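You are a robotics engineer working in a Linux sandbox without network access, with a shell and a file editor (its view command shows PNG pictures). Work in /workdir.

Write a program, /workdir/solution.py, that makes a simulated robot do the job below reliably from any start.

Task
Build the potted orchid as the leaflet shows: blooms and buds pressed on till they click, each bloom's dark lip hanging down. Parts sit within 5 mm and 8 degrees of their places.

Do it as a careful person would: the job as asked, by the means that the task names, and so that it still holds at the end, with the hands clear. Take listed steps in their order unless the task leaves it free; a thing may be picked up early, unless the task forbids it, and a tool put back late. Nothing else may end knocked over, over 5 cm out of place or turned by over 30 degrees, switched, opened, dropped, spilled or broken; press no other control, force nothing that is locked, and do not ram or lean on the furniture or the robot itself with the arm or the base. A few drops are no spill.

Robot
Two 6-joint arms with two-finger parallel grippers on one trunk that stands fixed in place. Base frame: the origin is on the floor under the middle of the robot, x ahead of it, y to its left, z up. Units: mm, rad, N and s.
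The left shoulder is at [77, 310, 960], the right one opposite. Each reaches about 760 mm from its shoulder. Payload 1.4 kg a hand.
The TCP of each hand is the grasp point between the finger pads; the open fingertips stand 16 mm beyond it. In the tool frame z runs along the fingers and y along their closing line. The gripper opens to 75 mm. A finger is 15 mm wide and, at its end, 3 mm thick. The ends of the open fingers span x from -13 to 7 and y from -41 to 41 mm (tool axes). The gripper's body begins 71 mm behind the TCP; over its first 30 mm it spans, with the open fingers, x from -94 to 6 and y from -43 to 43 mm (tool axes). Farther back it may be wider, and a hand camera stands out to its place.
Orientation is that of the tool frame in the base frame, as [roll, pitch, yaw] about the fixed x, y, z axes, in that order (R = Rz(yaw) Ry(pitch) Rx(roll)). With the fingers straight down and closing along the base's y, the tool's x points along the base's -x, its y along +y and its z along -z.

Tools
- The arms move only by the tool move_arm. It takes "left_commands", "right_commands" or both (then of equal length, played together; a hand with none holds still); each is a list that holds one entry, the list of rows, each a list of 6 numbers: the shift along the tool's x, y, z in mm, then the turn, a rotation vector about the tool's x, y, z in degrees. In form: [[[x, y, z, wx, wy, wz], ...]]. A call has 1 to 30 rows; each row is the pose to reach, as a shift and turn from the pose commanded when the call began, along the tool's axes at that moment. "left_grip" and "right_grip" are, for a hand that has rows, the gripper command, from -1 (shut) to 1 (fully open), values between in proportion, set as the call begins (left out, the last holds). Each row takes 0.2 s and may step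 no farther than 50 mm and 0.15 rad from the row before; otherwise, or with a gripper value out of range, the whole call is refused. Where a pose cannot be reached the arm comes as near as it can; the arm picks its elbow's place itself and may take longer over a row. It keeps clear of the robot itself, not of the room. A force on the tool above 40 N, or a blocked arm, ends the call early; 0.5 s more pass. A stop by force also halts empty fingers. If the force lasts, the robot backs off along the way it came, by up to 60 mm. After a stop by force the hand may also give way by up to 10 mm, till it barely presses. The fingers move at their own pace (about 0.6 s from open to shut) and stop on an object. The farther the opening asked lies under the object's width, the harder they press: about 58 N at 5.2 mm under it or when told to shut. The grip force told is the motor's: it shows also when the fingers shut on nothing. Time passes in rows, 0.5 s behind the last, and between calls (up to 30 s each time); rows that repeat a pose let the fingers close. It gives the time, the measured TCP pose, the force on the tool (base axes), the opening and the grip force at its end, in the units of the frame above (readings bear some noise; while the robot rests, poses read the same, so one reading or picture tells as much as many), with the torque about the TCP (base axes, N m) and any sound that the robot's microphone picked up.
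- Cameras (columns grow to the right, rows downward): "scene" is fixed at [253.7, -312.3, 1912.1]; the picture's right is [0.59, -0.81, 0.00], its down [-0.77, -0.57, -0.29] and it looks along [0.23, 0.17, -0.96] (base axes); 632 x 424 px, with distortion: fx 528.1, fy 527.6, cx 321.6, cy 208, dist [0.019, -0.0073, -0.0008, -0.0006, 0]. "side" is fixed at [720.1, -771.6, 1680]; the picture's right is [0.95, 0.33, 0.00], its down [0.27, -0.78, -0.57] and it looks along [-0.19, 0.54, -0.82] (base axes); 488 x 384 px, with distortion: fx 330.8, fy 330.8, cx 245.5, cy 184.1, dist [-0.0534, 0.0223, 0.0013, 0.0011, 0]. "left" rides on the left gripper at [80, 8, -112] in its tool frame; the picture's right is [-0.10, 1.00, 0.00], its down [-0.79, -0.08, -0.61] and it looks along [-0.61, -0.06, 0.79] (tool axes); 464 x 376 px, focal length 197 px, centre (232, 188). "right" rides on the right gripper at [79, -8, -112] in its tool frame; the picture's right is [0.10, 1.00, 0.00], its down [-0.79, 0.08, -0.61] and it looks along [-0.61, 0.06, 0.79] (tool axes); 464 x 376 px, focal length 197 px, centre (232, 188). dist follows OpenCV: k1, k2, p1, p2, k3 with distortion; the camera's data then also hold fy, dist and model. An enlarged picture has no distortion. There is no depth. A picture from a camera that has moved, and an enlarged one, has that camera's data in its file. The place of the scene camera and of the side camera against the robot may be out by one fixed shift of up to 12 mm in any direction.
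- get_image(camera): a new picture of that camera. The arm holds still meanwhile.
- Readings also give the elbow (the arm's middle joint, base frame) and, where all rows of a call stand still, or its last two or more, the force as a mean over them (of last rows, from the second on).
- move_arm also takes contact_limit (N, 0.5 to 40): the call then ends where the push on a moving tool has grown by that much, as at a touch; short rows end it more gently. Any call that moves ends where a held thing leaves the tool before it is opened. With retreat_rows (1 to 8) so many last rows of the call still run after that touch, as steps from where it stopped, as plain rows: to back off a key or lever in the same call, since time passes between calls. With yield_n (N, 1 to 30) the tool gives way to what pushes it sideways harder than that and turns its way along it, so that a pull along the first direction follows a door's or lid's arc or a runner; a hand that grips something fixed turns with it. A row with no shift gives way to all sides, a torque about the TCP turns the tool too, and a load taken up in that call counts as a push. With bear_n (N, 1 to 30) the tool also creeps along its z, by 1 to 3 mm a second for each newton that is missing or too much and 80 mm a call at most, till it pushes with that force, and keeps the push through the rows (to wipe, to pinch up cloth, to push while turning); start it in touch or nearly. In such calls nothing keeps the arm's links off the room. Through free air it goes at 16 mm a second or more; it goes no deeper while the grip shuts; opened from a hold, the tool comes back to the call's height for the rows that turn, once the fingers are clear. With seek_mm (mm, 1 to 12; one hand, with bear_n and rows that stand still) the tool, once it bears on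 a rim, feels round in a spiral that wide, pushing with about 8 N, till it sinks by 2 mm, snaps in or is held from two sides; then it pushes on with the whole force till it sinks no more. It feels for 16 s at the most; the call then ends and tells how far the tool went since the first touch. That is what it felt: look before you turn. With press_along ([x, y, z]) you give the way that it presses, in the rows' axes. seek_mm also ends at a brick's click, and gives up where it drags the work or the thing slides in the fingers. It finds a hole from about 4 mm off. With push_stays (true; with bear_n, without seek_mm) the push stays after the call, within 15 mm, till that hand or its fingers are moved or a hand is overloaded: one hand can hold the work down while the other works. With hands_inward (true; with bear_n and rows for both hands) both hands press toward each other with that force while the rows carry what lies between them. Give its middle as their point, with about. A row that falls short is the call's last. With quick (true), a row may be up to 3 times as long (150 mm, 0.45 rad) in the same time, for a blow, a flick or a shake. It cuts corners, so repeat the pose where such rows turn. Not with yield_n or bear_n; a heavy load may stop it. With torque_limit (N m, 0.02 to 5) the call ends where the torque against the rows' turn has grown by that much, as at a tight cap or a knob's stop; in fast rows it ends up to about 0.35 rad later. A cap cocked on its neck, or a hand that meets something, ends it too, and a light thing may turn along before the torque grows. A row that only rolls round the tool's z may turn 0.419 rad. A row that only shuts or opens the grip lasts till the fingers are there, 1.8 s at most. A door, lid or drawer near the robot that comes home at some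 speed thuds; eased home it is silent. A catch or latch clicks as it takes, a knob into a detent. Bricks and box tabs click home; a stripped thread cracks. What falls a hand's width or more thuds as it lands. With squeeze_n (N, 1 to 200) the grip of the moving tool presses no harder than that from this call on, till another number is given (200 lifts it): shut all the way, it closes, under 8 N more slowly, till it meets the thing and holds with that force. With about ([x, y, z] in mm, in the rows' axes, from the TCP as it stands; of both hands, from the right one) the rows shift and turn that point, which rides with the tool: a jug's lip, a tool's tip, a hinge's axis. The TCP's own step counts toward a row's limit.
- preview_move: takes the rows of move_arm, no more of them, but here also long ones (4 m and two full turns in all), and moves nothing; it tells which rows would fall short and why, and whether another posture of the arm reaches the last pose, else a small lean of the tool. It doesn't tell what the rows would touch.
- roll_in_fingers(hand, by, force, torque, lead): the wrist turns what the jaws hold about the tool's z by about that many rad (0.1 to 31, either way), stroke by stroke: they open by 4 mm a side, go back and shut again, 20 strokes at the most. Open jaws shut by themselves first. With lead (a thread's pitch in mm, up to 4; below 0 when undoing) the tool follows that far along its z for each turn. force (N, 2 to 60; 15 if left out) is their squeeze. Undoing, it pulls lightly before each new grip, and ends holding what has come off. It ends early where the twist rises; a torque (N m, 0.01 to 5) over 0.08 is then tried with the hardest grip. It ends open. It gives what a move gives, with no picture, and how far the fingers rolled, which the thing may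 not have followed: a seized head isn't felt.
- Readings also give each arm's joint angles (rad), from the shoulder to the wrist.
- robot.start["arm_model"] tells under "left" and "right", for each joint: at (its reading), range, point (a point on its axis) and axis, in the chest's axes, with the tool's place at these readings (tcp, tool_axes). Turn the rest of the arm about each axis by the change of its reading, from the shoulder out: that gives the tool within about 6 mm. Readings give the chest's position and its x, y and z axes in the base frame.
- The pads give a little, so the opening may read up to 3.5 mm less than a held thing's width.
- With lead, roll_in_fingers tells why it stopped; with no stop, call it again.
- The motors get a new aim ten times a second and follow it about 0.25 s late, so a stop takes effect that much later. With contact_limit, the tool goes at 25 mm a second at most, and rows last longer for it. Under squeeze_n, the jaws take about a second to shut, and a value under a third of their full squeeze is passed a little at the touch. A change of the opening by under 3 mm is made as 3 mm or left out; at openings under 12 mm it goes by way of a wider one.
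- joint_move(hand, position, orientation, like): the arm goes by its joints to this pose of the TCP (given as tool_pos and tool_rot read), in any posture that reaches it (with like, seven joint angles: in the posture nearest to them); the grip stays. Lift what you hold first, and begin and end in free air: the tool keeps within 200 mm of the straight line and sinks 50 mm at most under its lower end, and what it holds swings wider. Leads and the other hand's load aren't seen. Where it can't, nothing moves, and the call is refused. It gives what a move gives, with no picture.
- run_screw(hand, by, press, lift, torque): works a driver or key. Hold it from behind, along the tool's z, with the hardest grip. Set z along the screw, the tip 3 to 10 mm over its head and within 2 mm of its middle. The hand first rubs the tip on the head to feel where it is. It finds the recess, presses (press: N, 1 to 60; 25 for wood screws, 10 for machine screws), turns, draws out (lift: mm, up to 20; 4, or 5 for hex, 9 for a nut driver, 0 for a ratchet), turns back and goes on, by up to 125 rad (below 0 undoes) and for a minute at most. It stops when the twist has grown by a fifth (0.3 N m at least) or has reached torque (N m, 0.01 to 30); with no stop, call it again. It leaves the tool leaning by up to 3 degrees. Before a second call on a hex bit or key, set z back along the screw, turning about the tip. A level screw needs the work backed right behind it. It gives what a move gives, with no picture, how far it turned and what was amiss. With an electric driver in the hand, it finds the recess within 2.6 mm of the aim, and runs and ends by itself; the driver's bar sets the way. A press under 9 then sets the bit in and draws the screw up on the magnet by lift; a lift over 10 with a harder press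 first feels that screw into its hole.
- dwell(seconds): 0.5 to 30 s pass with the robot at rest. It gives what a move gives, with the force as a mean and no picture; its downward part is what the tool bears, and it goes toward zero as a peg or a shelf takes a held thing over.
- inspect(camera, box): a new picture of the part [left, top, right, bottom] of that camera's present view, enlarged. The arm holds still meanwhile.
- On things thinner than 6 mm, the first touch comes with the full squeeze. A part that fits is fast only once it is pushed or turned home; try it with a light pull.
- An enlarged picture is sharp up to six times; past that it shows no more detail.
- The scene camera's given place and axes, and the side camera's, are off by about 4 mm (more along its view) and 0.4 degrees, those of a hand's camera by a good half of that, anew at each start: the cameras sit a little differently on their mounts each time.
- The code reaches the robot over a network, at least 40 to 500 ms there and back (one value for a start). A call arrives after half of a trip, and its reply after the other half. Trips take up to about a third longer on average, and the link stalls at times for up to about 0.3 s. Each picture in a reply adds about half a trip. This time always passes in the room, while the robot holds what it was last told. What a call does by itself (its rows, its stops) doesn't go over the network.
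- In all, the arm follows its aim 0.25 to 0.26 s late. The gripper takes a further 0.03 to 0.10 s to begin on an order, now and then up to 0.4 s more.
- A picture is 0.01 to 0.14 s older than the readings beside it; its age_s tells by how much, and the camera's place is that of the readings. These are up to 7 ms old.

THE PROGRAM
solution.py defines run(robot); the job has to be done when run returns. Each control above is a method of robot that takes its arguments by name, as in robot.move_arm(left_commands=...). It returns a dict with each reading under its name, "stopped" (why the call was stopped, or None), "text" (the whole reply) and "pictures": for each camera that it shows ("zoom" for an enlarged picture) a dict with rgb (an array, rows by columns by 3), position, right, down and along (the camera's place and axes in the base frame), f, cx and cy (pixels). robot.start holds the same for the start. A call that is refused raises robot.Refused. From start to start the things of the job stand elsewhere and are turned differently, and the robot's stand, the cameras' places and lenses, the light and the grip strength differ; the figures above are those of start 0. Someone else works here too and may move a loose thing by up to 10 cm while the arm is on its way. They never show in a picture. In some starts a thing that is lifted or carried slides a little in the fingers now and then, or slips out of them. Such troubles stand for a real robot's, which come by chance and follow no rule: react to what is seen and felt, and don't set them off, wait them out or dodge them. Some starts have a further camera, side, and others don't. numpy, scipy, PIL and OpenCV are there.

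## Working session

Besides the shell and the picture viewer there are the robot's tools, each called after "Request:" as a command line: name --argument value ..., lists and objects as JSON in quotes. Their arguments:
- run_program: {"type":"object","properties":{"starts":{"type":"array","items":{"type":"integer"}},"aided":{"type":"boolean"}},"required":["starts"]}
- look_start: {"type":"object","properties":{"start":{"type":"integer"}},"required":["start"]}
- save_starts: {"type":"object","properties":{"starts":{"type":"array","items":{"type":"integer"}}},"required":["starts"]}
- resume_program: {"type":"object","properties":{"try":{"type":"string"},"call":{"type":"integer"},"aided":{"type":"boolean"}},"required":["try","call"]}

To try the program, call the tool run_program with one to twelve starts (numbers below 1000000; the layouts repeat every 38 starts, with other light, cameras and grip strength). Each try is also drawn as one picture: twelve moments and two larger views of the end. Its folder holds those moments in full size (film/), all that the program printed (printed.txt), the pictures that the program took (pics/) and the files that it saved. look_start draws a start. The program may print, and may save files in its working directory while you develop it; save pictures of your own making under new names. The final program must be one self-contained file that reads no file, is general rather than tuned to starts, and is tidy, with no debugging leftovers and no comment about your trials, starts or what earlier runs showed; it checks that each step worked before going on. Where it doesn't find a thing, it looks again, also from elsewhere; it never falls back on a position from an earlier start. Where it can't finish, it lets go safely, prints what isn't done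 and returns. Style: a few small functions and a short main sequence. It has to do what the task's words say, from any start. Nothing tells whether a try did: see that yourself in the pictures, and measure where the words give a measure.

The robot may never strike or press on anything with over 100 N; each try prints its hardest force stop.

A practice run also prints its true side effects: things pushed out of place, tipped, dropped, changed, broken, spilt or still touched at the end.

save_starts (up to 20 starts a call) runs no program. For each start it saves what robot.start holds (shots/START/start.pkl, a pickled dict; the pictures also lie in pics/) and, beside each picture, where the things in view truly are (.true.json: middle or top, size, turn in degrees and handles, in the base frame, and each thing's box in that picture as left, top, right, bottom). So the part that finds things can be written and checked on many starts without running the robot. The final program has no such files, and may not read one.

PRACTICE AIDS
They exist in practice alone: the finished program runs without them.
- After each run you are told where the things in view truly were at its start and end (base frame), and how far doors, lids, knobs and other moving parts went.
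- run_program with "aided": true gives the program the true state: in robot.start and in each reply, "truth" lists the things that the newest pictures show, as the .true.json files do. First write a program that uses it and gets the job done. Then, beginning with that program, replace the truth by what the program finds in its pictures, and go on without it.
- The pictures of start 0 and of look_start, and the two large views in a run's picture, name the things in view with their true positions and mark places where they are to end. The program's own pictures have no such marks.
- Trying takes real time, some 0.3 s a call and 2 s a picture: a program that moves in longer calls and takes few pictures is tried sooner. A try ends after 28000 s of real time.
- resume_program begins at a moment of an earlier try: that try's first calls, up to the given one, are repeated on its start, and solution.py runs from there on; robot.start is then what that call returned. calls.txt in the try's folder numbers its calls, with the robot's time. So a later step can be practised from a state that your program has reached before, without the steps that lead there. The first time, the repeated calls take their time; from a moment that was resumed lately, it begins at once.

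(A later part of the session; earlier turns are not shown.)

```bash
cd /workdir; cat dev/src/k_main.py dev/src/i_look.py
```

```text
# ---------------------------------------------------------------- the job

def prepare(cell):
    for arm in cell.arms:
        arm.follow(paced([arm.q, PARKS[0]]))
    search(cell)


def make_room(cell):
    clear_away(cell, cell.pot.T, np.zeros((0, 3)))


def askew(seat, along, degrees):
    return degrees > 7.5 or along > 3.5 and seat.base == "pot"


def build_step(cell, seat):
    """Put a part into its seat, and see to it till it is home and straight."""
    arms = [] if seat in cell.seated else put_in(cell, bring(cell, seat), seat)
    for effort in range(5):
        thing, offset = cell.seated[seat], check_seat(cell, arms, seat)
        if offset is None and not thing.clicked:
            cell.forget(thing)
            raise Trouble(f"the {seat.kind} isn't in its seat")
        if offset and askew(seat, *offset):
            arms = regrip(cell, seat)
        elif seat.base != "pot" and not thing.clicked and (effort < 2 or offset[0] > 1.2):
            arms = pinch(cell, seat, thing, effort)
        else:
            cell.done.add(seat)
            return
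    raise Trouble(f"the {seat.kind} doesn't sit right")


def build(cell):
    """Do the steps that are still open, in the leaflet's order. Of the long leaves, the one toward the table's middle comes first."""
    for seat in (SEATS[1::-1] if cell.pot.T[1, 3] > 0 else SEATS[:2]) + SEATS[2:]:
        if seat not in cell.done and any(part.kind == seat.base for part in cell.plant):
            attempt(cell, build_step, seat)


def review(cell):
    """Look at every part once more; one that has shifted since it was put in counts as not done."""
    for seat in [seat for seat in SEATS if seat in cell.done]:
        offset = check_seat(cell, [], seat)
        if offset and askew(seat, *offset):
            cell.done.remove(seat)


def free_hands(cell):
    """Fold back the empty arms, and lay down what the others hold."""
    for arm in sorted(cell.arms, key=lambda arm: arm.held is not None):
        with contextlib.suppress(Trouble):
            if arm.held:
                check_hold(cell, arm)
                lay_down(cell, arm, find_spare_place(cell, arm))
            cell.park(arm)
    if any(arm.held for arm in cell.arms):
        raise Trouble("a hand finds no way to lay down what it holds")


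def withdraw(cell):
    free_hands(cell)
    for arm in cell.arms:
        cell.park(arm)


def attempt(cell, step, *details, tries=8):
    """Do a step; if it goes wrong, see where things are now and start it afresh, another way. Tell whether it was done."""
    for arm in cell.arms:
        arm.setbacks, arm.tried = [], []
    for i in range(tries):
        try:
            if i or any(arm.held for arm in cell.arms):
                free_hands(cell)
                search(cell)
            step(cell, *details)
            return True
        except (Trouble, ValueError, cell.robot.Refused) as trouble:
            print(f"{step.__name__}: {trouble}")
            for arm in cell.arms:
                arm.setbacks.append(arm.q)
    return False


def run(robot):
    cell = Cell(robot)
    if attempt(cell, prepare) and attempt(cell, calibrate):
        attempt(cell, place_pot)
        attempt(cell, make_room, tries=2)
        build(cell)
        attempt(cell, review, tries=2)
        build(cell)
    attempt(cell, withdraw)
    undone = [f"{seat.kind} on the {seat.base}" for seat in SEATS if seat not in cell.done]
    print("Not done: " + ", ".join(undone) if undone else "The orchid is built.")


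# ---------------------------------------------------------------- looking closely

SURE, SEEN = 0.7, 0.42  # shares of a thing's outline that a picture has to bear out
STAND_OFF = 70.0
PIVOTS = (Y, -15), (Y, 15), (Y, -32), (Y, 32), (X, -20), (X, 20)  # ways in which a thing may have turned between the pads


def coarse(view, factor):
    small = copy.copy(view)
    size = (view.shape[1] // factor, view.shape[0] // factor)
    whole = np.s_[:size[1] * factor, :size[0] * factor]
    small.rgb = cv2.resize(view.rgb[whole], size, interpolation=cv2.INTER_AREA)
    small.depth = cv2.resize(view.depth[whole], size, interpolation=cv2.INTER_NEAREST)
    small.f, small.centre, small.shape = view.f / factor, (view.centre + 0.5) / factor - 0.5, size[::-1]
    small.maps, small.blur = {}, 0.5
    return small


def refine(estimates):
    """Fit from coarse to fine."""
    sharp = [e.views for e in estimates]
    for e in estimates:
        e.views = [coarse(view, int(np.clip(round(view.scale(apply(e.T, e.model.middle)) / 1.6), 1, 6))) for view in e.views]
    fit(estimates, (10, 7, 4))
    moved = [view.camera for view in estimates[0].views]
    for e, views in zip(estimates, sharp):
        e.views = views
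    return fit(estimates, (8, 5, 4, 3), moved)


def sighted_pose(cell, views, thing):
    """A thing's pose shifted to where some views show it together with all that sits on it."""
    axes = np.concatenate([view.camera[:3, :2].T for view in views])
    shifts = np.concatenate([sighted_shift(view, cell.shapes(thing)) for view in views])
    return shift(*np.linalg.solve(axes.T @ axes + 0.05 * np.eye(3), axes.T @ shifts)) @ thing.T


def other_guesses(cell, views, thing):
    """Poses worth trying for a thing that isn't quite where it was expected."""
    view = cell.masked(views[0], thing)
    T = slide(view, thing.model, thing.T, 25)
    rolled = [T @ turn(Z, roll) for roll in range(30, 360, 30) if thing.kind == "bloom"]
    if isinstance(thing.parent, Arm):
        return [T] + rolled + [slide(view, thing.model, thing.parent.T @ pivoted(*pivot) @ thing.local, 18) for pivot in PIVOTS]
    if thing.kind in STEMS and thing.parent:
        outward = np.sign(STEMS[thing.kind][-1, 0])
        swung = [thing.T @ turn(Y, outward * yaw) @ turn(X, -tilt) for yaw, tilt in ((3.5, 0), (-3.5, 0), (1, 2), (-1, -2), (4, 3))]
        return [T, sighted_pose(cell, views, thing)] + swung
    if not thing.loose:
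        return [T, sighted_pose(cell, views, thing)] + rolled
    slid = apply(T, thing.model.middle)
    resting = guesses(view, [thing.kind], thing.middle, 30)[:4] if thing.kind not in STEMS else []
    return ([shift(*view.at_height(view.project(slid), thing.middle[2]) - slid) @ T]
            + [along_sight(view, kind, U, cell.things) for _, kind, U in resting])


def locate(cell, things, views):
    """Set the poses of things, bases first, from some views; tell whether they show them. The pot may be hidden by what sits in it."""
    found = refine(cell.estimates(things, views))
    if min(e.share for e in found) < SURE:
        starts = []
        for thing, first in zip(things, found):
            poses = other_guesses(cell, views, thing) if first.share < SURE else []
            others = [refine(cell.estimates([thing], views, [T]))[0] for T in poses]
            starts.append(max([first] + others, key=lambda e: e.share + 0.08 * (e is first)))
        if starts != found:
            found = refine(cell.estimates(things, views, [e.T for e in starts]))
    for thing, e in zip(things, found):
        if any(part.share > SEEN for part in found if e in (part, part.base)):
            thing.T = e.T
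    return all(e.share > SEEN or thing.kind == "pot" and len(things) > 1 for thing, e in zip(things, found))


def close_views(cell, arms, thing, point, radius):
    """Views that show things as the first arm has to reach them. A second camera tells how they lie to each other.

    As the arms don't quite agree, it takes its bearings from the first hand if that holds something, else from a thing.
    """
    first = arms[0]
    marks = [(gripper_model(first.width), first.T), *cell.shapes(first.held)] if first.held else cell.shapes(thing)
    views = [cell.photo(arm, point, radius, () if arm is first else marks) for arm in arms]
    for view, doubt in zip(views, (0.2, 2)):
        view.doubt = view.doubt * doubt
    return views


def look(cell, arms, things, point, radius):
    return locate(cell, things, close_views(cell, arms, things[0], point, radius))


def patches(cell, view, kind):
    """A view without the known things that look like a kind, and points on the lines of sight to what is left of its colour."""
    view, colour = view.copy(), MODELS[kind].colours[0]
    for thing in cell.things:
        if thing.kind in ("bloom", "leaflet") or thing.kind in RESTS and kind != "bloom":
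            view.hide(thing.model, thing.T, 4 * view.scale(thing.middle))
    return view, [point for area, point, _ in blobs(view, colour, cell.table)[:4] if area > SEARCH[colour][0] / 2]


def find_stray(cell, kind, views):
    """Add a thing that two views show where none is known, however it lies. Return it, if there is one."""
    (first, ones), (second, others) = (patches(cell, view, kind) for view in views)
    eyes, radius = [view.camera[:3, 3] for view in views], MODELS[kind].radius
    for one, other in itertools.product(ones, others):
        rays = unit([one - eyes[0], eyes[1] - other])
        lengths, miss = np.linalg.lstsq(rays.T, eyes[1] - eyes[0], rcond=None)[:2]
        thing = Thing(kind, shift(*eyes[0] + lengths[0] * rays[0] - MODELS[kind].middle))
        if miss.sum() < (radius / 2 + 3) ** 2 and -radius / 2 < thing.middle[2] - TABLE < 250:
            poses = [T for view in (first, second) for _, _, T in guesses(view, [kind], thing.middle, radius / 2 + 5, ANY_WAY)[:6]]
            found = max((refine(cell.estimates([thing], views, [T]))[0] for T in poses), key=lambda e: e.share)
            thing.T, alike = found.T, [t for t in cell.things if t.model.colours == thing.model.colours]
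            if found.share > 0.48 and all(np.linalg.norm(t.middle - thing.middle) > radius / 2 for t in alike):
                cell.things.append(thing)
                return thing
    return None


def examine(cell, arm, thing, P=None):
    """Locate a loose thing from aside and then from short of the tool pose P, or from above. Return it as it is found, if it is there."""
    space, focus = cell.space(), apply(P, 9 * Z) if thing.kind in STEMS and P is not None else thing.middle
    for ahead in 110, 180, 260:
        qs, sights = cell.viewpoints(arm, focus, (15, 0, ahead), space)
        if len(qs) > 3:
            break
    if not len(qs):
        raise Trouble(f"the {arm.side} camera can't get near a {thing.kind}")
    k = (sights[:, 2] if P is None else travel(qs, arm.joints(P)) + 1000 * (sights[:, 2] > -0.6)).argmin()
    end, sight = qs[k], sights[k]
    for last in () if P is None else [P @ shift(-8, 0, -STAND_OFF)]:
        if space.room(arm, last[None], arm.width)[0] > 10 and past_robot((last @ arm.mount)[:3, 3], focus):
            end, sight = arm.joints(last), unit(focus - (last @ arm.mount)[:3, 3])
    cost = 0.3 * travel(qs, arm.q) + travel(qs, end) + 3000 * np.maximum(sights @ sight - 0.83, 0) + 2000 * np.maximum(sights[:, 2] + 0.6, 0)
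    views = []
    for q in qs[cost.argmin()], end:
        cell.go(arm, q)
        views.insert(0, cell.photo(arm, focus, min(thing.model.radius + 18, 85)))
    if not locate(cell, [thing], views):
        cell.forget(thing)
        cell.missed.append(thing)
        thing = find_stray(cell, thing.kind, views)
    return thing


def visible(eyes, points, balls):
    """The share of the points that each eye sees past the balls."""
    rays = eyes[:, None] - points
    offsets = balls[:, :3] - points[:, None]
    along = np.einsum("epk,pbk->epb", unit(rays), offsets)
    blocked = (along > 6) & (along < np.linalg.norm(rays, axis=2)[..., None]) & (np.sum(offsets ** 2, 2) - along ** 2 < (balls[:, 3] + 1) ** 2)
    return 1 - blocked.any(2).mean(1)


def watch(cell, arm, points, axis, slant, elsewhere=False):
    """Bring a camera to where it sees some points past the other hand, at about that cosine to an axis. Tell if it got there."""
    worker, focus = cell.other(arm), points.mean(0)
    near = [t for t in cell.plant if np.linalg.norm(t.middle - focus) < t.model.radius + 80]
    balls = np.concatenate([worker.balls(worker.q)[0]] + [thing_balls(t.model, t.T, 2.5) for t in near])
    greens = np.concatenate([thing_balls(t.model, t.T, 3) for t in cell.plant if t.kind != "bloom"])
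    moves = [0 * Z, -35 * axis, -30 * axis - BACK_OFF * worker.T[:3, 2]] if worker.held else [0 * Z]
    space, options = cell.space(balls=np.concatenate([worker.balls(worker.q, load=worker.load)[0] + [*move, 0] for move in moves]), berth=18), []
    for ahead in (90, 170, 280):
        qs, sights = cell.viewpoints(arm, focus, (15, 0, ahead), space, 20)
        steep, alike, same = (np.abs(sights @ unit(v)) for v in (axis, focus - worker.eye[:3, 3], focus - arm.eye[:3, 3]))
        askew = 1 - (unit(sights - np.outer(sights @ axis, axis)) @ worker.T[:3, 1]) ** 2
        moved = 2 * same ** 8 if elsewhere else travel(qs, arm.q) / 1500
        options += zip(ahead / 250 + 3 * (steep - slant) ** 2 + alike ** 4 + askew ** 2 * bool(worker.held) + moved, qs)
    options = sorted(options, key=lambda option: option[0])[:240]
    if not options:
        return False
    cost, qs = (np.array(v) for v in zip(*options))
    eyes = (arm.kin.chain(qs)[0] @ arm.mount)[:, :3, 3]
    for weight, places, obstacles in (4, eyes, balls), (1.5, 3 * focus - 2 * eyes, greens):
        cost -= weight * np.concatenate([visible(part, points, obstacles) for part in np.array_split(places, len(eyes) // 20 + 1)])
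    for q in qs[np.argsort(cost)[:12:5]]:
        with contextlib.suppress(Trouble):
            cell.go(arm, q, yields=False)
            return True
    return False


def search(cell):
    """Fold the arms back and find anew what lies on the table. What isn't seen is taken to lie where it was."""
    unseen = None
    for which in range(len(PARKS)):
        for arm in cell.arms:
            cell.park(arm, which)
        if unseen is None:
            unseen = [t for t in cell.things if t.loose or t.kind == "pot" and not cell.seated]
            cell.things = [t for t in cell.things if t not in unseen]
        cell.survey()
        if all(len(cell.all(kind)) == n for kind, n in COUNTS.items() if not unseen or kind not in FIXTURES):
            break
    for thing in unseen:
        alike = cell.all(thing.kind)
        if len(alike) < COUNTS[thing.kind] and all(np.linalg.norm(t.middle - thing.middle) > 30 for t in alike):
            cell.things.append(thing)


def look_down(cell, spot, shunned=Z):
    """A wide view of a spot on the table, from above but not along a shunned line of sight; None if no camera gets there."""
    arm = cell.nearer(spot)
    qs, sights = cell.viewpoints(arm, spot, (70, 0, 230), cell.space(), 30)
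    if not len(qs):
        return None
    cost = sights[:, 2] + 5 * np.maximum(sights @ shunned - 0.87, 0) + travel(qs, arm.q) / 5000 + cell.rng.random(len(qs)) / 5
    cell.go(arm, qs[cost.argmin()])
    return cell.photo(arm, spot, 130)


def sweep(cell, kind):
    """Look over the table with the hands' cameras, from the pot outward, until loose things of a kind turn up."""
    spots = box(cell.table[0, 0] + np.array([80, 250, 420]), np.linspace(cell.table[0, 1] + 90, cell.table[1, 1] - 90, 7), [TABLE])
    for view in filter(None, (look_down(cell, spot) for spot in spots[np.argsort(np.linalg.norm(spots - cell.pot.middle, axis=1))])):
        find_things(view.copy(), cell.things, cell.table)
        for point in patches(cell, view, kind)[1][:2]:
            if not cell.loose(kind) and (second := look_down(cell, point, unit(point - view.camera[:3, 3]))):
                find_stray(cell, kind, [second, view])
        if cell.loose(kind):
            return cell.loose(kind)
    raise Trouble(f"no {kind} is left on the table")
```

```bash
cd /workdir; cat dev/src/h_plan.py
```

```text
# ---------------------------------------------------------------- where the parts belong

class Seat:
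    """A part's pose in the part that takes it. It goes in by depth against that part's z; the hand may leave it short by slack."""

    def __init__(self, kind, base, T, depth, slack):
        self.kind, self.base, self.T, self.depth, self.slack = kind, base, T, depth, slack
        self.variants = np.array([T @ turn(Z, roll) for roll in range(0, 360, 20 if kind == "bud" else 360)])

    def offset(self, thing, base):
        """How far a thing is out of this seat: across (mm), along (mm) and in angle (degrees)."""
        T = inv(base.T) @ thing.T
        miss = T[:3, 3] - self.T[:3, 3]
        return np.hypot(*miss[:2]), miss[2], angle(T[:3, 2], Z) if self.kind == "bud" else gap(T, self.T)[1]


def leaflet_steps():
    """The seats in the leaflet's order: long leaves, short leaves, then each spike with its blooms and its bud."""
    seats = [Seat(kind, "pot", turn(Z, heading) @ shift(out, 0, SOIL - LEAF_DEPTH), LEAF_DEPTH, 2)
             for kind, heading, out in (("long leaf", 90, 34), ("long leaf", -90, 34), ("short leaf", 0, 28), ("short leaf", 180, 28))]
    for spike, y in ("tall spike", 14), ("short spike", -14):
        seats.append(Seat(spike, "pot", frame(-X, -Y, (0, y, SOIL - SPIKE_DEPTH)), SPIKE_DEPTH, 2))
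        seats += [Seat("bloom" if root else "bud", spike, shift(x, y, COLLAR), PEG_TIP - COLLAR, 4.2) for x, y, root in PEGS[spike]]
    return seats


LEAF_DEPTH, SPIKE_DEPTH = 22.0, 35.0
SEATS = leaflet_steps()


def finished_plant(T):
    """The pot at T and all parts as they will sit in it."""
    parts = [Thing("pot", T)]
    for seat in SEATS:
        parts.append(Thing(seat.kind, seat.T, next(part for part in parts if part.kind == seat.base)))
    return parts


# ---------------------------------------------------------------- choosing grasps and places

BACK_OFF = 40.0  # mm from which the fingers come straight to a grasp
LIFT = 35.0 * Z
HOVER = 20.0  # mm short of its hole at which a part is first looked at
PINCH_ROOM = 18.0  # mm by which the fingers open wider than what they pinch
WEAK = 2.6  # the cost from which a grasp will do for carrying, but not for pushing a part home
DIRECT, RELAYED = "direct", "relayed"
DETOUR = 1.6  # the cost of laying a thing down on its way
AWKWARD = 4.0  # the cost from which two hands are too cramped to work at one peg
POT_ROOM = 14.0  # mm kept free beside the pot's way


def grip_sites(kind):
    """Where the fingers can hold a thing: middle, closing direction, width, and how much less it is liked."""
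    if kind == "bloom":
        return [((0, 0, 13.5), (np.cos(a), np.sin(a), 0), 44.5, 0) for a in np.radians(range(0, 180, 10))]
    if kind == "bud":
        rolled = [(np.sin(a), np.cos(a), 0) for a in np.radians([0, 15, -15, 30, -30])]
        return [((0, 0, z), y, width, cost + abs(y[0])) for y in rolled for z, width, cost in ((17, 15.4, 0), (7, 10, 0.3))]
    if "leaf" in kind:
        rib, normal, half = BLADES[kind]
        return ([((x, 0, z), Y, 14, -x / 8) for x in (0, -2, -3.5) for z in (33, 30, 27)] + [((0, 0, z), X, 5, 0.3) for z in (31, 28)]
                + [((-2, 0, 33), (-0.4 * roll, 1, roll), 14 + 11 * abs(roll), WEAK + abs(roll)) for roll in (0.25, -0.25, 0.45, -0.45)]
                + [(rib[i], Y + normal[i] * roll, 2 * half[i], WEAK + 5 * abs(roll)) for i, roll in ((5, 0), (6, 0), (7, 0), (6, 0.2), (6, -0.2))]
                + [(rib[i] + Y * side * (half[i] - 8), normal[i], 6, WEAK + i / 20) for i in (3, 5, 7) for side in (1, -1)])
    stem, sites = STEMS[kind], [((0, 39, 0), X, 10, 0.5)]
    for i in range(8, 130, 8):
        across = np.cross(unit(stem[i + 1] - stem[i - 1]), Z)
        sites += [(stem[i], across * np.cos(a) + Z * np.sin(a), 6, abs(i - 45) / 60 + abs(a)) for a in np.radians([0, 20, -20, 40, -40])]
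    return sites + [((x, y, 2), (np.cos(a), np.sin(a), 0), 9.5, np.hypot(x, y) / 150 if np.hypot(x, y) < 170 else WEAK)
                    for x, y, _ in PEGS[kind] for a in np.radians(range(0, 180, 15))]


def between_pads(points, spare=1.5):
    """The opening at which the fingers meet some points (tool frame), if they come a little off."""
    x, y, z = points.T
    low, high, inner = (np.interp(spare - z, -FINGER[:, 0], FINGER[:, i]) for i in (1, 2, 3))
    return 2 * (np.abs(y) - inner)[(z < FINGER[0, 0] + spare) & (x > low - spare) & (x < high + spare)].max(initial=0)


class Grasps:
    """Tool poses in a thing's frame that hold it, with the fingers' width, their opening before and after, and a cost."""

    def __init__(self, kind):
        rows = [(frame(y, X if abs(y[0]) < 0.9 else Z, c) @ turn(Z, a) @ turn(X, flip) @ shift(-1.5, 0, -depth), w, cost + (depth - 7) / 15)
                for c, y, w, cost in grip_sites(kind) for a in range(0, 360, 6) for flip in (90, -90) for depth in (11.5, 7, 9.5)[:2 + (kind == "bud")]]
        T, width, cost = (np.array(v) for v in zip(*rows))
        tree, keep = cKDTree(MODELS[kind].skin(1.2)), np.flatnonzero((np.abs(T[:, 2, 2]) > 0.45) | (kind not in STEMS))
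        for back, wider, least in (0, 1, -0.6), (0, 15, 2.5), (12, 15, 2.5), (25, 15, 2.5):
            parts = np.array_split(keep, len(keep) // 1000 + 1)
            keep = np.concatenate([k[gap_to(tree, carry(T[k] @ shift(z=-back), hand_balls(width[k] + wider)), 3).min(1) > least] for k in parts])
        if "leaf" in kind:
            on_blade = np.array([between_pads(apply(inv(T[k]), tree.data)) - width[k] if cost[k] < WEAK else 0 for k in keep])
            cost[keep] += np.maximum(on_blade - 0.8, 0) / 2.5
            keep = keep[on_blade < 3.5]
        self.T, self.width, self.cost = T[keep], width[keep], cost[keep]
        self.opening, self.release = self.width + 15, np.maximum(self.width + 9, 14)
        if kind == "bloom":
            self.cost += np.arccos(-self.T[:, 2, 2].clip(-1, 1))
        if kind == "bud":
            self.cost += np.maximum(-self.T[:, 2, 2] - 0.5, 0)

    def likeness(self, k):
        """For each grasp, how like one of them it is (0 to 1)."""
        return np.maximum(1 - np.linalg.norm((self.T - self.T[k]) * [1, 1, 1, 0.04], axis=(1, 2)), 0)


grasps_of = functools.lru_cache(None)(Grasps)


class Station:
    """Poses, any of which will do, at which a hand takes or leaves a thing; the way out from there, and the obstacles.

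    pinches tells for each arm how its partner could pinch the thing home meanwhile: costs and the room that the partner takes.
    """

    def __init__(self, poses, away, space, firm=False, pinches=None):
        self.poses, self.away, self.space, self.firm, self.pinches = np.reshape(poses, (-1, 4, 4)), away, space, firm, pinches
        self.known = {}

    def crowding(self, arm, poses, openings):
        """For tool poses there: a cost for lack of room, infinite where the hand can't come and go."""
        keys = [(arm, T.tobytes(), opening) for T, opening in zip(poses, openings)]
        new = [i for i, key in enumerate(keys) if key not in self.known]
        if new:
            self.known.update(zip([keys[i] for i in new], self.measure(arm, poses[new], openings[new])))
        return np.array([self.known[key] for key in keys])

    def measure(self, arm, poses, openings):
        cost = self.partnering(arm, poses, openings) if self.pinches else np.zeros(len(poses))
        left = np.flatnonzero(np.isfinite(cost))
        for out, back, least in (0, 0, -2.6), (0, BACK_OFF, 4), (1, 0, 2), (0, 4, 0), (0, 18, 1.5), (0.5, 0, 1):
            if len(left) and (self.away.any() or not out):
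                room = self.space.room(arm, shift(*out * self.away) @ poses[left] @ shift(z=-back), openings[left], enough=least + 4)
                cost[left] += np.where(room > least, (least + 4 - room) / 8, np.inf)
                left = left[room > least]
        for pivot in (-12, -7, 7, 12) if self.firm and len(left) else ():
            room = self.space.room(arm, poses[left] @ pivoted(Y, pivot), openings[left], enough=0)
            cost[left] += np.clip(-1 - room, 0, 4) * 20 / pivot ** 2
        return cost

    def partnering(self, arm, poses, openings):
        balls, cost = arm.balls(arm.kin.inverse(poses)[0], openings - 10), np.full(len(poses), np.inf)
        for effort, partner in self.pinches[arm]:
            left = np.flatnonzero(cost > effort / 3)
            left = left[partner.clearance(balls[left, :2 * len(FINGER_BALLS):3], 2, False) > 1.5]
            room = partner.clearance(balls[left], 6, False)
            cost[left] = np.minimum(cost[left], np.where(room > 1.5, effort / 3 + (6 - room) / 8, np.inf))
        return cost


def swept(cell, arm, P, opening):
    """An arm that comes straight to a tool pose, as an obstacle."""
    qs = arm.joints(P @ np.array([shift(z=-back) for back in (0, BACK_OFF / 2, BACK_OFF)]))
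    return Space(cell.table, [], np.concatenate(arm.balls(qs, opening)), berth=0)


def seat_station(cell, seat, plant):
    """Where a hand leaves a part in its seat, on a plant built so far; on a peg, if it can be, with room for the other hand to pinch."""
    base, short, space, pinches = next(part for part in plant if part.kind == seat.base), seat.slack / 2, Space(cell.table, plant), {}
    if seat.base != "pot":
        poses, cost = clear_pinches(cell.table, seat.kind, base.T @ seat.T, plant)
        for arm in cell.arms:
            costs = rank_pinches(arm, seat.kind, poses, cost, space, 100)
            pinches[cell.other(arm)] = [(costs[k], swept(cell, arm, poses[k], pinch_opening(seat.kind))) for k in some_of(costs / 2, 20, cell.rng)]
    for partners in pinches, None:
        station = Station(base.T @ shift(z=short) @ seat.variants, base.T[:3, 2] * (seat.depth - short + HOVER), space, True, partners)
        if not partners or easiest(cell.arms, seat.kind, goal=station) < AWKWARD:
            return station


def strain(arm, poses):
    """For tool poses: a cost for being near the end of the arm's reach, infinite beyond, or near where it had a setback."""
    qs, margin = arm.kin.inverse(poses)
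    cost = 6 * np.maximum(0.3 - margin, 0) + sum(1.5 * np.maximum(1 - travel(qs, q) / 300, 0) for q in arm.setbacks)
    return np.where(margin > 0.05, cost, np.inf).reshape(poses.shape[:-2])


def rank(arm, cost, stops, wanted=1):
    """Costs of options that each take the hand to some stops (station, tool poses, openings), the cheapest few at least."""
    cost = cost + sum(strain(arm, poses) for _, poses, _ in stops)
    order, total = np.argsort(cost, kind="stable")[:np.isfinite(cost).sum()], np.full(len(cost), np.inf)
    for i in range(0, len(order), 100):
        part = order[i:i + 100]
        if (total < cost[part[0]] + 0.4).sum() >= wanted:
            break
        total[part] = cost[part]
        for station, poses, openings in stops:
            part = part[np.isfinite(total[part])]
            total[part] += station.crowding(arm, poses[part], np.broadcast_to(openings, len(cost))[part])
    return total


def rank_grasps(arm, kind, start=None, goal=None, wanted=1):
    """For each grasp, the cost of taking a thing at one station and of leaving it at another; either may be left out."""
    grasps, n = grasps_of(kind), len(goal.poses) if goal else 1
    k = np.tile(np.arange(len(grasps.T)), n)
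    stops = [(goal, (goal.poses[:, None] @ grasps.T).reshape(-1, 4, 4), grasps.release[k])] if goal else []
    stops += [(start, start.poses @ grasps.T[k], grasps.opening[k])] if start else []
    cost = np.where((grasps.cost >= WEAK) & bool(goal and goal.firm), np.inf, grasps.cost)
    cost += sum(0.8 * grasps.likeness(i) for tried, i in arm.tried if tried == kind)
    return rank(arm, cost[k], stops, wanted).reshape(n, -1).min(0)


def cheapest(arms, costs):
    """Cost, arm and number of the best option, given a function that tells an arm's costs."""
    options = [(np.r_[costs(arm), np.inf], arm) for arm in arms]
    return min(((cost.min(), arm, cost.argmin()) for cost, arm in options), key=lambda option: option[0])


def easiest(arms, kind, start=None, goal=None):
    return min(rank_grasps(arm, kind, start, goal).min() for arm in arms)


def some_of(costs, n, rng):
    """The numbers of up to n finite costs, mostly of the cheapest."""
    return np.argsort(costs + rng.exponential(0.7, len(costs)))[:min(n, np.isfinite(costs).sum())]


def beside_hand(cell, kind, local, width, costs):
    """The costs of grasps, with more for coming near a hand that holds the thing at local, and then opens and draws back."""
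    grasps, k, total = grasps_of(kind), some_of(costs, 250, cell.rng), np.full(len(costs), np.inf)
    giver = carry(np.array([shift(z=-back) for back in (0, 0, 15, 30)]), hand_balls(width + np.array([0, 15, 15, 15])))
    space = Space(cell.table, [], giver.reshape(-1, 4), berth=0)
    total[k] = costs[k] + 1 + (local @ grasps.T[k])[:, 2, 2]
    for back in 0, 20, 40:
        k = k[np.isfinite(total[k])]
        room = space.clearance(carry(local @ grasps.T[k] @ shift(z=-back), hand_balls(grasps.opening[k])), 12, False)
        total[k] += np.where(room > 3, (12 - room) / 12, np.inf)
    return total


def rank_relays(cell, arm, kind, start, goal):
    """For some grasps, the cost of taking a thing at one station and of handing it over for the other hand to leave at another."""
    grasps, first = grasps_of(kind), rank_grasps(arm, kind, start, wanted=400)
    second, total = rank_grasps(cell.other(arm), kind, goal=goal, wanted=100), np.full(len(first), np.inf)
    for k in some_of(first / 3, 30, cell.rng):
        total[k] = first[k] / 2 + beside_hand(cell, kind, inv(grasps.T[k]), grasps.width[k], second).min()
    return total


def best_grasp(cell, thing, goal, arms=None, relayed=False):
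    start, ranking = Station(thing.T, LIFT * thing.loose, cell.space(without=[thing])), functools.partial(rank_relays, cell) if relayed else rank_grasps
    return cheapest(arms or cell.arms, lambda arm: ranking(arm, thing.kind, start, goal))


def find_meeting(cell, giver, goal):
    """A tool pose in mid-air at which the other hand can take over what a hand holds, and its grasp, which suits a goal."""
    thing, taker, space, grasps = giver.held, cell.other(giver), cell.space(), grasps_of(giver.held.kind)
    costs = beside_hand(cell, thing.kind, thing.local, giver.width, rank_grasps(taker, thing.kind, goal=goal, wanted=300))
    ks, poses = some_of(2 * costs, 25, cell.rng), np.tile(np.eye(4), (12000, 1, 1))
    poses[:, :3, :3] = Rotation.random(len(poses), cell.rng).as_matrix()
    poses[:, :3, 3] = cell.rng.uniform((cell.table[0, 0] + 80, -300, TABLE + 80), (600, 300, TABLE + 400), (len(poses), 3))
    poses = poses[np.isfinite(strain(giver, poses))]
    cost = costs[ks] + (strain(giver, poses) + poses[:, 2, 3] / 300)[:, None] + strain(taker, poses[:, None] @ thing.local @ grasps.T[ks])
    best = np.argsort(cost.min(1, initial=np.inf))[:400]
    for i in best[space.room(giver, poses[best], giver.width, giver.load, 25) >= 25]:
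        if np.isfinite(cost[i]).any():
            k, backs = ks[cost[i].argmin()], np.array([shift(z=-back) for back in (0, 40, 80)])
            coming, giving = poses[i] @ thing.local @ grasps.T[k] @ backs, Space(cell.table, [], giver.balls(giver.joints(poses[i]))[0], berth=0)
            if min(space.room(giver, poses[i] @ backs, giver.width).min(), space.room(taker, coming, grasps.opening[k]).min(),
                   4 * giving.room(taker, coming, grasps.opening[k]).min()) > 11:
                return poses[i], k
    raise Trouble(f"the hands can't pass a {thing.kind} on")


def resting_places(cell, thing, up, shunned=np.zeros((0, 3))):
    """Poses in which a thing could be laid down that way up, clear of all else and of some shunned points. Small things may lie on boards."""
    others = [t for t in cell.things if t is not thing and t.kind not in ("leaflet", "pad") + FIXTURES * (thing.kind in FLOWERS)]
    tree = cKDTree(np.concatenate([t.skin for t in others] + [shunned])[:, :2])
    paper = cKDTree(cell.all("leaflet")[0].skin)
    rng, low, high = cell.rng, cell.table[0] + 40, (700, cell.table[1, 1] - 40)
    poses = np.array([shift(*rng.uniform(low, high), 0) @ level(up, rng.uniform(0, 360)) @ shift(*-thing.model.middle) for _ in range(8000)])
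    points = apply(poses, thing.model.skin(9))
    points[..., 2] += TABLE - points[..., 2].min()
    free = inside(cell.table, points).min(1) > 25
    if "spike" not in thing.kind:
        free &= ground(cell.things, points, 6).max(1) == ground(cell.things, points, -6).min(1)
    free[free] = tree.query(points[free][..., :2], distance_upper_bound=20)[0].min(1) > 18
    free[free] = paper.query(points[free], distance_upper_bound=50)[0].min(1) > 45
    return np.array([settle(thing.kind, T, cell.things) for T in poses[free][:2500]]).reshape(-1, 4, 4)


def handiness(places, kind, costs, rng):
    """For resting poses of one tilt: how well some arms get there with the grasps that have a finite cost for them (0: not at all)."""
    grasps, total = grasps_of(kind), np.zeros(len(places))
    for arm in costs if len(places) else ():
        which = np.flatnonzero(np.isfinite(costs[arm]))
        balls = carry(places[0] @ grasps.T[which], hand_balls(grasps.opening[which]))
        which = which[(balls[..., 2] - balls[..., 3]).min(1, initial=FAR) > apply(places[0], MODELS[kind].vertices)[:, 2].min() - 2]
        if len(which):
            which = which[some_of(costs[arm][which], 70, rng)]
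            total += np.exp(-costs[arm][which] - 2 * strain(arm, places[:, None] @ grasps.T[which])).sum(1)
    return total


def find_stopover(cell, thing, goal, shunned=np.zeros((0, 3)), future=()):
    """A station to lay a thing down at, and the cost of going on to a goal by way of it. future: parts to come.

    If there is none to go on from, it is one where an arm that suits the goal, or else any, can take the thing easily.
    """
    kind, now, later = thing.kind, cell.space(without=[thing]), cell.space(without=[thing], more=future)
    start, places = Station(thing.T, LIFT, now), {}
    onward, anyhow = {arm: rank_grasps(arm, kind, goal=goal, wanted=300) for arm in cell.arms}, dict.fromkeys(cell.arms, grasps_of(kind).cost)
    nearer = {arm: anyhow[arm] for arm in cell.arms if np.isfinite(onward[arm]).any()}
    for aim, takers in (goal, onward), (None, nearer), (None, anyhow):
        for up in dict.fromkeys([tuple(LAID[kind]), tuple(min(RESTS[kind], key=lambda up: angle(up, thing.T[2, :3])))]):
            if up not in places:
                poses = resting_places(cell, thing, up, np.concatenate([shunned] + [part.skin for part in future]))
                places[up] = poses, handiness(poses, kind, {arm: rank_grasps(arm, kind, start, wanted=300) for arm in cell.arms}, cell.rng)
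            poses, there = places[up]
            score, options = np.minimum(there, 0.3) * np.sqrt(handiness(poses, kind, takers, cell.rng)), []
            for T in poses[some_of(np.where(score > 0, -4 * np.log(score + 1e-30), np.inf), 30, cell.rng)]:
                if len(options) < 4:
                    stopover = Station(T, LIFT, now)
                    cost = easiest(takers, kind, Station(T, LIFT, later), aim) + easiest(cell.arms, kind, start, stopover) / 2
                    options += [(cost + max(1 - inside(cell.table, T[:3, 3]) / 130, 0), stopover)] if cost < np.inf else []
            if options:
                cost, stopover = min(options, key=lambda option: option[0])
                return cost if aim else 20.0 if takers is nearer else 40.0, stopover
    return np.inf, None


def choose_way(cell, things, goal, detour):
    """One of some things, rather a left one, and its way to a goal: direct, relayed by the other hand, or over a stopover."""
    def best():
        return min(options, key=lambda option: option[0] - option[1].middle[1] / 300)

    kind, options = things[0].kind, [(best_grasp(cell, thing, goal)[0], thing, DIRECT) for thing in things]
    fair = easiest(cell.arms, kind, goal=goal) + detour + 0.5
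    if best()[0] > fair:
        options += [(best_grasp(cell, thing, goal, relayed=True)[0], thing, RELAYED) for thing in things if kind not in FLOWERS]
    for thing in sorted(things, key=lambda thing: best_grasp(cell, thing, None)[0] - thing.middle[1] / 300)[:3] if best()[0] > fair else ():
        cost, stopover = find_stopover(cell, thing, goal)
        options.insert(0, (cost + detour, thing, stopover))
        if best()[0] < fair + 2:
            break
    if best()[0] >= 20:
        options += [(best_grasp(cell, thing, goal, relayed=True)[0], thing, RELAYED) for thing in things if kind in FLOWERS]
    return best()[1:]


def find_spare_place(cell, arm):
    """A resting pose for what a hand holds, however it holds it."""
    thing, space, options = arm.held, cell.space(), []
    for up in RESTS[thing.kind]:
        places = resting_places(cell, thing, up)
        poses = shift(z=LIFT[2]) @ places @ inv(thing.local)
        room = space.room(arm, poses, arm.width + 20, enough=LIFT[2])
        cost = strain(arm, poses) - room / 8 + angle(up, LAID[thing.kind]) / 60 - np.minimum(inside(cell.table, places[:, :3, 3]), 120) / 60
        options += [(c, T) for c, T in zip(cost[room > 5], places[room > 5])]
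    if not options:
        raise Trouble(f"there is no room to lay down a {thing.kind}")
    return min(options, key=lambda option: option[0])[1]


@functools.lru_cache(None)
def pinch_poses(kind):
    """Tool poses, in the frame of a bloom or bud on its peg, with a finger before it and one behind the peg; their costs and span."""
    top = MODELS[kind].vertices[:, 2].max() + 2
    rows = [(shift(z=top / 2 - 3.5) @ turn(Z, heading) @ turn(X, 90 + tilt) @ turn(Z, roll) @ shift(z=tilt / 20 - 11) @ turn(Z, flip) @ shift(-1.5),
             tilt / 12 + abs(roll) / 10) for heading in range(0, 360, 5) for tilt in (0, 7, 14) for roll in (0, -7, 7) for flip in (0, 180)]
    return *(np.array(v) for v in zip(*rows)), top + 7


def pinch_opening(kind):
    return pinch_poses(kind)[2] + PINCH_ROOM


def clear_pinches(table, kind, T, rest):
    """The pinches of a part seated at T that keep the hand off the rest of the plant, and their costs."""
    poses, cost, span = pinch_poses(kind)
    poses, space = T @ poses, Space(table, rest)
    keep = np.flatnonzero(poses[:, 2, 2] < 0.2)
    for wider, back, least in (3, 0, -1), (PINCH_ROOM, 0, 1.5), (PINCH_ROOM, 16, 1.5), (PINCH_ROOM, 32, 2):
        keep = keep[space.clearance(carry(poses[keep] @ shift(z=-back), hand_balls(span + wider)), 3, False) > least] if len(keep) else keep
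    return poses[keep], cost[keep]


def rank_pinches(arm, kind, poses, cost, space, wanted=1):
    return rank(arm, cost, [(Station(poses, 0 * Z, space), poses, pinch_opening(kind))], wanted)


def pot_path(start, end):
    """Poses on the pot's way to its place; the last stretch goes straight toward the robot."""
    before = shift(np.clip(start[0, 3] - end[0, 3], 0, 25)) @ end
    legs = [(A, B, int(max(np.array(gap(A, B)) / (5, 3))) + 1) for A, B in ((start, before), (before, end))]
    return np.array([between(A, B, (i + 1) / n) for A, B, n in legs for i in range(n)])


def pot_track(start, end):
    """Points that the pot's sides sweep over on its way."""
    sides = [apply(turn(Z, a), box([50.5], np.linspace(-50.5, 50.5, 15), [0])) for a in range(0, 360, 90)]
    return apply(pot_path(start, end), np.concatenate(sides)).reshape(-1, 3)


def in_track(thing, track):
    return cKDTree(track[:, :2]).query(apply(thing.T, thing.model.skin(5))[:, :2], distance_upper_bound=POT_ROOM)[0].min() < POT_ROOM


def clear_grasps(table, kind, T, rest):
    """The firm grasps of a part seated at T that keep the hand off the rest of the plant, and their costs."""
    grasps, space = grasps_of(kind), Space(table, rest)
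    room = [space.clearance(carry(T @ grasps.T @ shift(z=-back), hand_balls(grasps.release)), 5, False) for back in (0, BACK_OFF)]
    keep = (np.min(room, 0) > 1) & (grasps.cost < WEAK)
    return T @ grasps.T[keep], grasps.cost[keep]


def choose_pot_place(cell):
    """Where the pot can be dragged to so that the arms reach every leaf and pinch every peg, with few things in the way."""
    plant, fixtures = finished_plant(shift(z=TABLE)), [t for t in cell.things if t.kind in FIXTURES]
    needs = [(clear_pinches if part.kind in FLOWERS else clear_grasps)(cell.table, part.kind, part.T, plant[:i])
             for i, part in enumerate(plant) if i and part.kind not in STEMS]
    near = [t for t in cell.things if t.loose and np.linalg.norm(t.middle - cell.pot.middle) < 400 + t.model.radius]

    def blocked(start, end):
        return (ground(fixtures, pot_track(start, end), 5) > TABLE).any()

    def merit(T):
        if blocked(cell.pot.T, T):
            return -9
        y, yaw, track = T[1, 3], np.degrees(np.arcsin(T[1, 0])), pot_track(cell.pot.T, T)
        reach = min(max((arm.kin.inverse(shift(4, 0, -TABLE) @ T @ turn(Z, off) @ poses)[1] - 0.03 * cost).max() for arm in cell.arms)
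                    for poses, cost in needs for off in (-2.5, 2.5))
        effort = sum(0.02 + 0.04 * (t.kind in STEMS) for t in near if in_track(t, track)) + abs(y - cell.pot.T[1, 3]) / 8e3 + abs(yaw + 5) / 1e3
        return np.interp(reach, (-1, 0.1, 0.18), (-4, 0.1, 0.18)) - effort - np.interp(y, (-75, -30, 0), (0, 0.05, 0.15))

    places = []
    for y, yaw in itertools.product(range(-185, 126, 10), range(-20, 6, 5)):
        row = (shift(x, y, TABLE) @ turn(Z, yaw) for x in max(cell.table[0, 0] + 172, 430) + np.arange(0, 80, 4))
        places += [shift(x) @ T for T in itertools.islice((T for T in row if not blocked(T, T)), 1) for x in (0, 20, 40)]
    return max(places, key=merit)
```

```bash
cd /workdir; awk '/c_build_step18/{f=1} f' runs/041_start0/log.txt | head -120 | cut -c1-230
```

```text
CHECKPOINT c_build_step18 call 1928 t 4392 pics 797 cpu 559 real 4293
[1928|4391] build_step #18 bud
 [1928|4391] examine right bud@[ 490 -515  747] T[ 485. -514.  757.]
  [1932|4407] locate True bud 0.87 [ 0.1 -7.6  3.7 -1.1  1.2  0.2]
 [1932|4407] grasp right bud@[ 486 -522  748] 242
  [1937|4419] approach right  miss [ 3.1 -1.4  0.6] 0.7deg F [-6.1, 2.2, 2.3]
  [1938|4421] enter right  miss [-2.8  1.3 -1. ] 0.8deg F [-12.4, 4.2, 2.2]
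  [1940|4424] shut right 25 N width 14.4
  [1940|4424] take right bud tcp in thing [ 8.4  1.3 19.3] z [-0.87 -0.01 -0.5 ] y [-0.01  1.   -0.  ] tilt 19
 [1941|4427] check_hold right
  [1942|4427] locate True bud 0.76 [ 1.6 -1.1 -1.5 -1.6  1.5 -0.1]
 [1945|4442] put_in right #18 bud
  [1945|4442] watch left 0.1 False
   [1947|4452] -> True cpu 1.4
  [1949|4452] locate True short spike 0.62 [ 0.5 -2.9 -0.2 -0.2  0.4 -0.7] bud 0.79 [ 0.2  0.6 -2.1 -0.3 -3.  -0.4]
  [1949|4452]    offset 6.6 29.8 3.6deg [-3.5  5.6 29.8  0.7 -3.7 40.2]
  [1952|4461] approach right  miss [ 1.9 -0.7  0.3] 0.5deg F [-7.2, 3.0, -0.9]
  [1954|4461] locate True short spike 0.82 [-0.4 -1.9  0.5  0.1  0.6  0.2] bud 0.65 [-0.8 -0.5 -0.7 -0.2 -0.1 -0.2]
  [1954|4461]    offset 1.3 9.1 0.8deg [ 1.2  0.7  9.1 -0.2 -0.8 39.8]
  [1955|4467] wiggle right (0,) miss [ 0.9 -1.   0.4] 0.4deg F [-7.8, 3.8, -1.7]
  [1957|4467] locate True short spike 0.86 [ 0.7 -0.4  0.2  0.1  1.8  0.2] bud 0.74 [-0.   0.3 -0.7 -0.3 -0.5 -0.3]
  [1957|4467]    offset 0.7 7.5 2.4deg [ 0.6  0.4  7.5 -0.2 -2.4 39.6]
  [1958|4473] wiggle right (0,) miss [-1.4  0.5  0.5] 0.2deg F [-8.2, 4.8, -2.2]
  [1960|4473] locate True short spike 0.86 [ 0.2 -0.   0.4  0.2  1.7  0.2] bud 0.73 [-0.1  0.   0.1 -0.   0.3 -0.1]
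  [1960|4473]    offset 0.2 6.9 1.3deg [ 0.2 -0.   6.9 -0.5 -1.3 39.7]
  [1961|4479] wiggle right (0,) miss [ 1.6 -0.1  0.3] 0.4deg F [-8.3, 4.2, -1.9]
  [1963|4479] locate True short spike 0.91 [-0.5  0.4  0.1 -0.1  0.9 -0.1] bud 0.72 [ 0.8 -0.1  0.4 -0.1 -1.  -0.1]
  [1963|4479]    offset 1.0 0.7 2.0deg [ 0.7  0.8  0.7  0.6 -2.  40.1]
  [1963|4479] pinch #18 bud bud@[ 500 -317  965] 0
   [1963|4479] TROUBLE no hand gets to pinch the bud
  [1963|4479] pinch #18 bud bud@[ 500 -317  965] 1
   [1963|4479] TROUBLE no hand gets to pinch the bud
  [1963|4479] pinch #18 bud bud@[ 500 -317  965] 2
   [1963|4479] TROUBLE no hand gets to pinch the bud
  [1963|4479] ease_off [right,left] #18 bud T[ 523. -158.  782.]
   [1963|4479]    offset 1.0 0.7 2.0deg [ 0.7  0.8  0.7  0.6 -2.  40.1]
   [1966|4483] locate True short spike 0.88 [0.  0.5 0.5 0.2 0.  0. ] bud 0.69 [-0.7 -0.4 -0.2 -0.5  1.  -0.2]
   [1966|4483]    offset 0.5 1.8 1.1deg [-0.   0.5  1.8 -0.1 -1.1 40.2]
   [1969|4487] locate True short spike 0.84 [ 1.1 -0.7 -0.4 -0.2 -2.2 -0.1] bud 0.72 [ 0.3  0.2 -0.   0.  -0.2  0. ]
   [1969|4487]    offset 0.6 0.1 1.0deg [-0.1  0.6  0.1  0.8  0.7 40.3]
   [1972|4490] locate True short spike 0.84 [-0.1  0.  -0.6 -0.2 -1.5  0. ] bud 0.71 [-0.3 -0.1 -0.1 -0.4  0.3 -0.4]
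   [1972|4490]    offset 0.6 0.6 2.3deg [-0.4  0.5  0.6  0.8  2.2 39.8]
   [1975|4493] locate True short spike 0.89 [-0.6  0.1 -0.3 -0.1 -0.3 -0.1] bud 0.74 [-0.  -0.  -0.2 -0.2 -0.4 -0.2]
   [1975|4493]    offset 0.7 1.7 2.2deg [-0.3  0.6  1.7  0.9  2.  39.8]
   [1978|4496] locate True short spike 0.91 [-0.8 -0.2  0.1 -0.1  0.  -0.1] bud 0.72 [-0.2 -0.3 -0.3 -0.3  0.  -0.2]
  [1981|4501] release right short spike@[ 512 -237  883]
  [1982] TXT heard: thud, thud
  [1983] TXT heard: thud, thud, thud
 [1983|4505] check_seat [right] #18 bud
  [1984|4505] locate False short spike 0.89 [-0.   0.7  0.3  0.2 -0.   0. ] bud 0.35 [ 0.4  0.6  1.   0.1 -0.1  0. ]
  [1984|4505] watch right 0.1 False
   [1985|4511] -> True cpu 0.5
  [1986|4511] locate False short spike 0.82 [ 0.2 -0.2 -0.5  0.1 -0.1 -0.1] bud 0.24 [ 0.1 -0.8  0.1  0.  -0.1 -0.1]
  [1986|4511] watch left 0.1 False
   [1987|4515] -> True cpu 1.1
  [1988|4515] locate False short spike 0.90 [ 2.5  3.4 -4.5 -0.  -0.6  0.3] bud 0.27 [ 3.9  2.4 -3.1 -0.4 -0.4  0.3]
  [1988|4515] watch right 0.1 True
   [1990|4526] -> True cpu 0.6
  [1991|4526] locate False short spike 0.80 [-0.1 -0.6  0.6  0.5 -0.9 -0.1] bud 0.09 [-0.5 -1.   4.6 -0.2 -1.  -0.1]
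  [1991|4526] ->  cpu 3.0
 [1991|4526] TROUBLE the bud isn't in its seat
build_step: the bud isn't in its seat
[1991|4526] free_hands
[1994|4540] search
[2014|4553] build_step #18 bud
 [2014|4553] sweep bud
  [2018|4576] find_stray bud []
  [2020|4584] find_stray bud []
  [2024|4597] find_stray bud []
  [2029|4610] find_stray bud []
  [2031|4616] find_stray bud []
  [2035|4630] find_stray bud []
  [2037|4636] find_stray bud []
  [2050|4679] find_stray bud []
  [2055|4697] find_stray bud []
  [2059|4708] find_stray bud []
  [2084|4766] TROUBLE no bud is left on the table
build_step: no bud is left on the table
[2084|4766] free_hands
[2087|4781] search
[2107|4793] build_step #18 bud
 [2107|4793] sweep bud
  [2111|4814] find_stray bud []
  [2113|4821] find_stray bud []
  [2117|4832] find_stray bud []
  [2119|4839] find_stray bud []
  [2124|4854] find_stray bud []
  [2126|4861] find_stray bud []
  [2130|4876] find_stray bud []
  [2132|4881] find_stray bud []
  [2170|4973] TROUBLE no bud is left on the table
build_step: no bud is left on the table
[2170|4973] free_hands
[2173|4987] search
[2193|4999] build_step #18 bud
 [2193|4999] sweep bud
  [2197|5023] find_stray bud []
  [2202|5038] find_stray bud []
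  [2204|5044] find_stray bud []
  [2208|5054] find_stray bud []
  [2213|5067] find_stray bud []
  [2215|5077] find_stray bud []
  [2254|5180] TROUBLE no bud is left on the table
build_step: no bud is left on the table
[2254|5180] free_hands
[2256|5194] search
[2276|5206] build_step #18 bud
 [2276|5206] sweep bud
  [2280|5229] find_stray bud []
  [2282|5240] find_stray bud []
  [2287|5260] find_stray bud []
  [2289|5265] find_stray bud []
  [2294|5280] find_stray bud []
  [2296|5286] find_stray bud []
  [2300|5298] find_stray bud []
  [2303|5309] find_stray bud []
  [2319|5368] find_stray bud []
 [2319|5368] find_stopover bud@[580 -84 737] S[ 501. -319.  967.]
  [2319|5368] -> [inf] cpu 20.4
 [2319|5368] move_aside bud@[580 -84 737]
```

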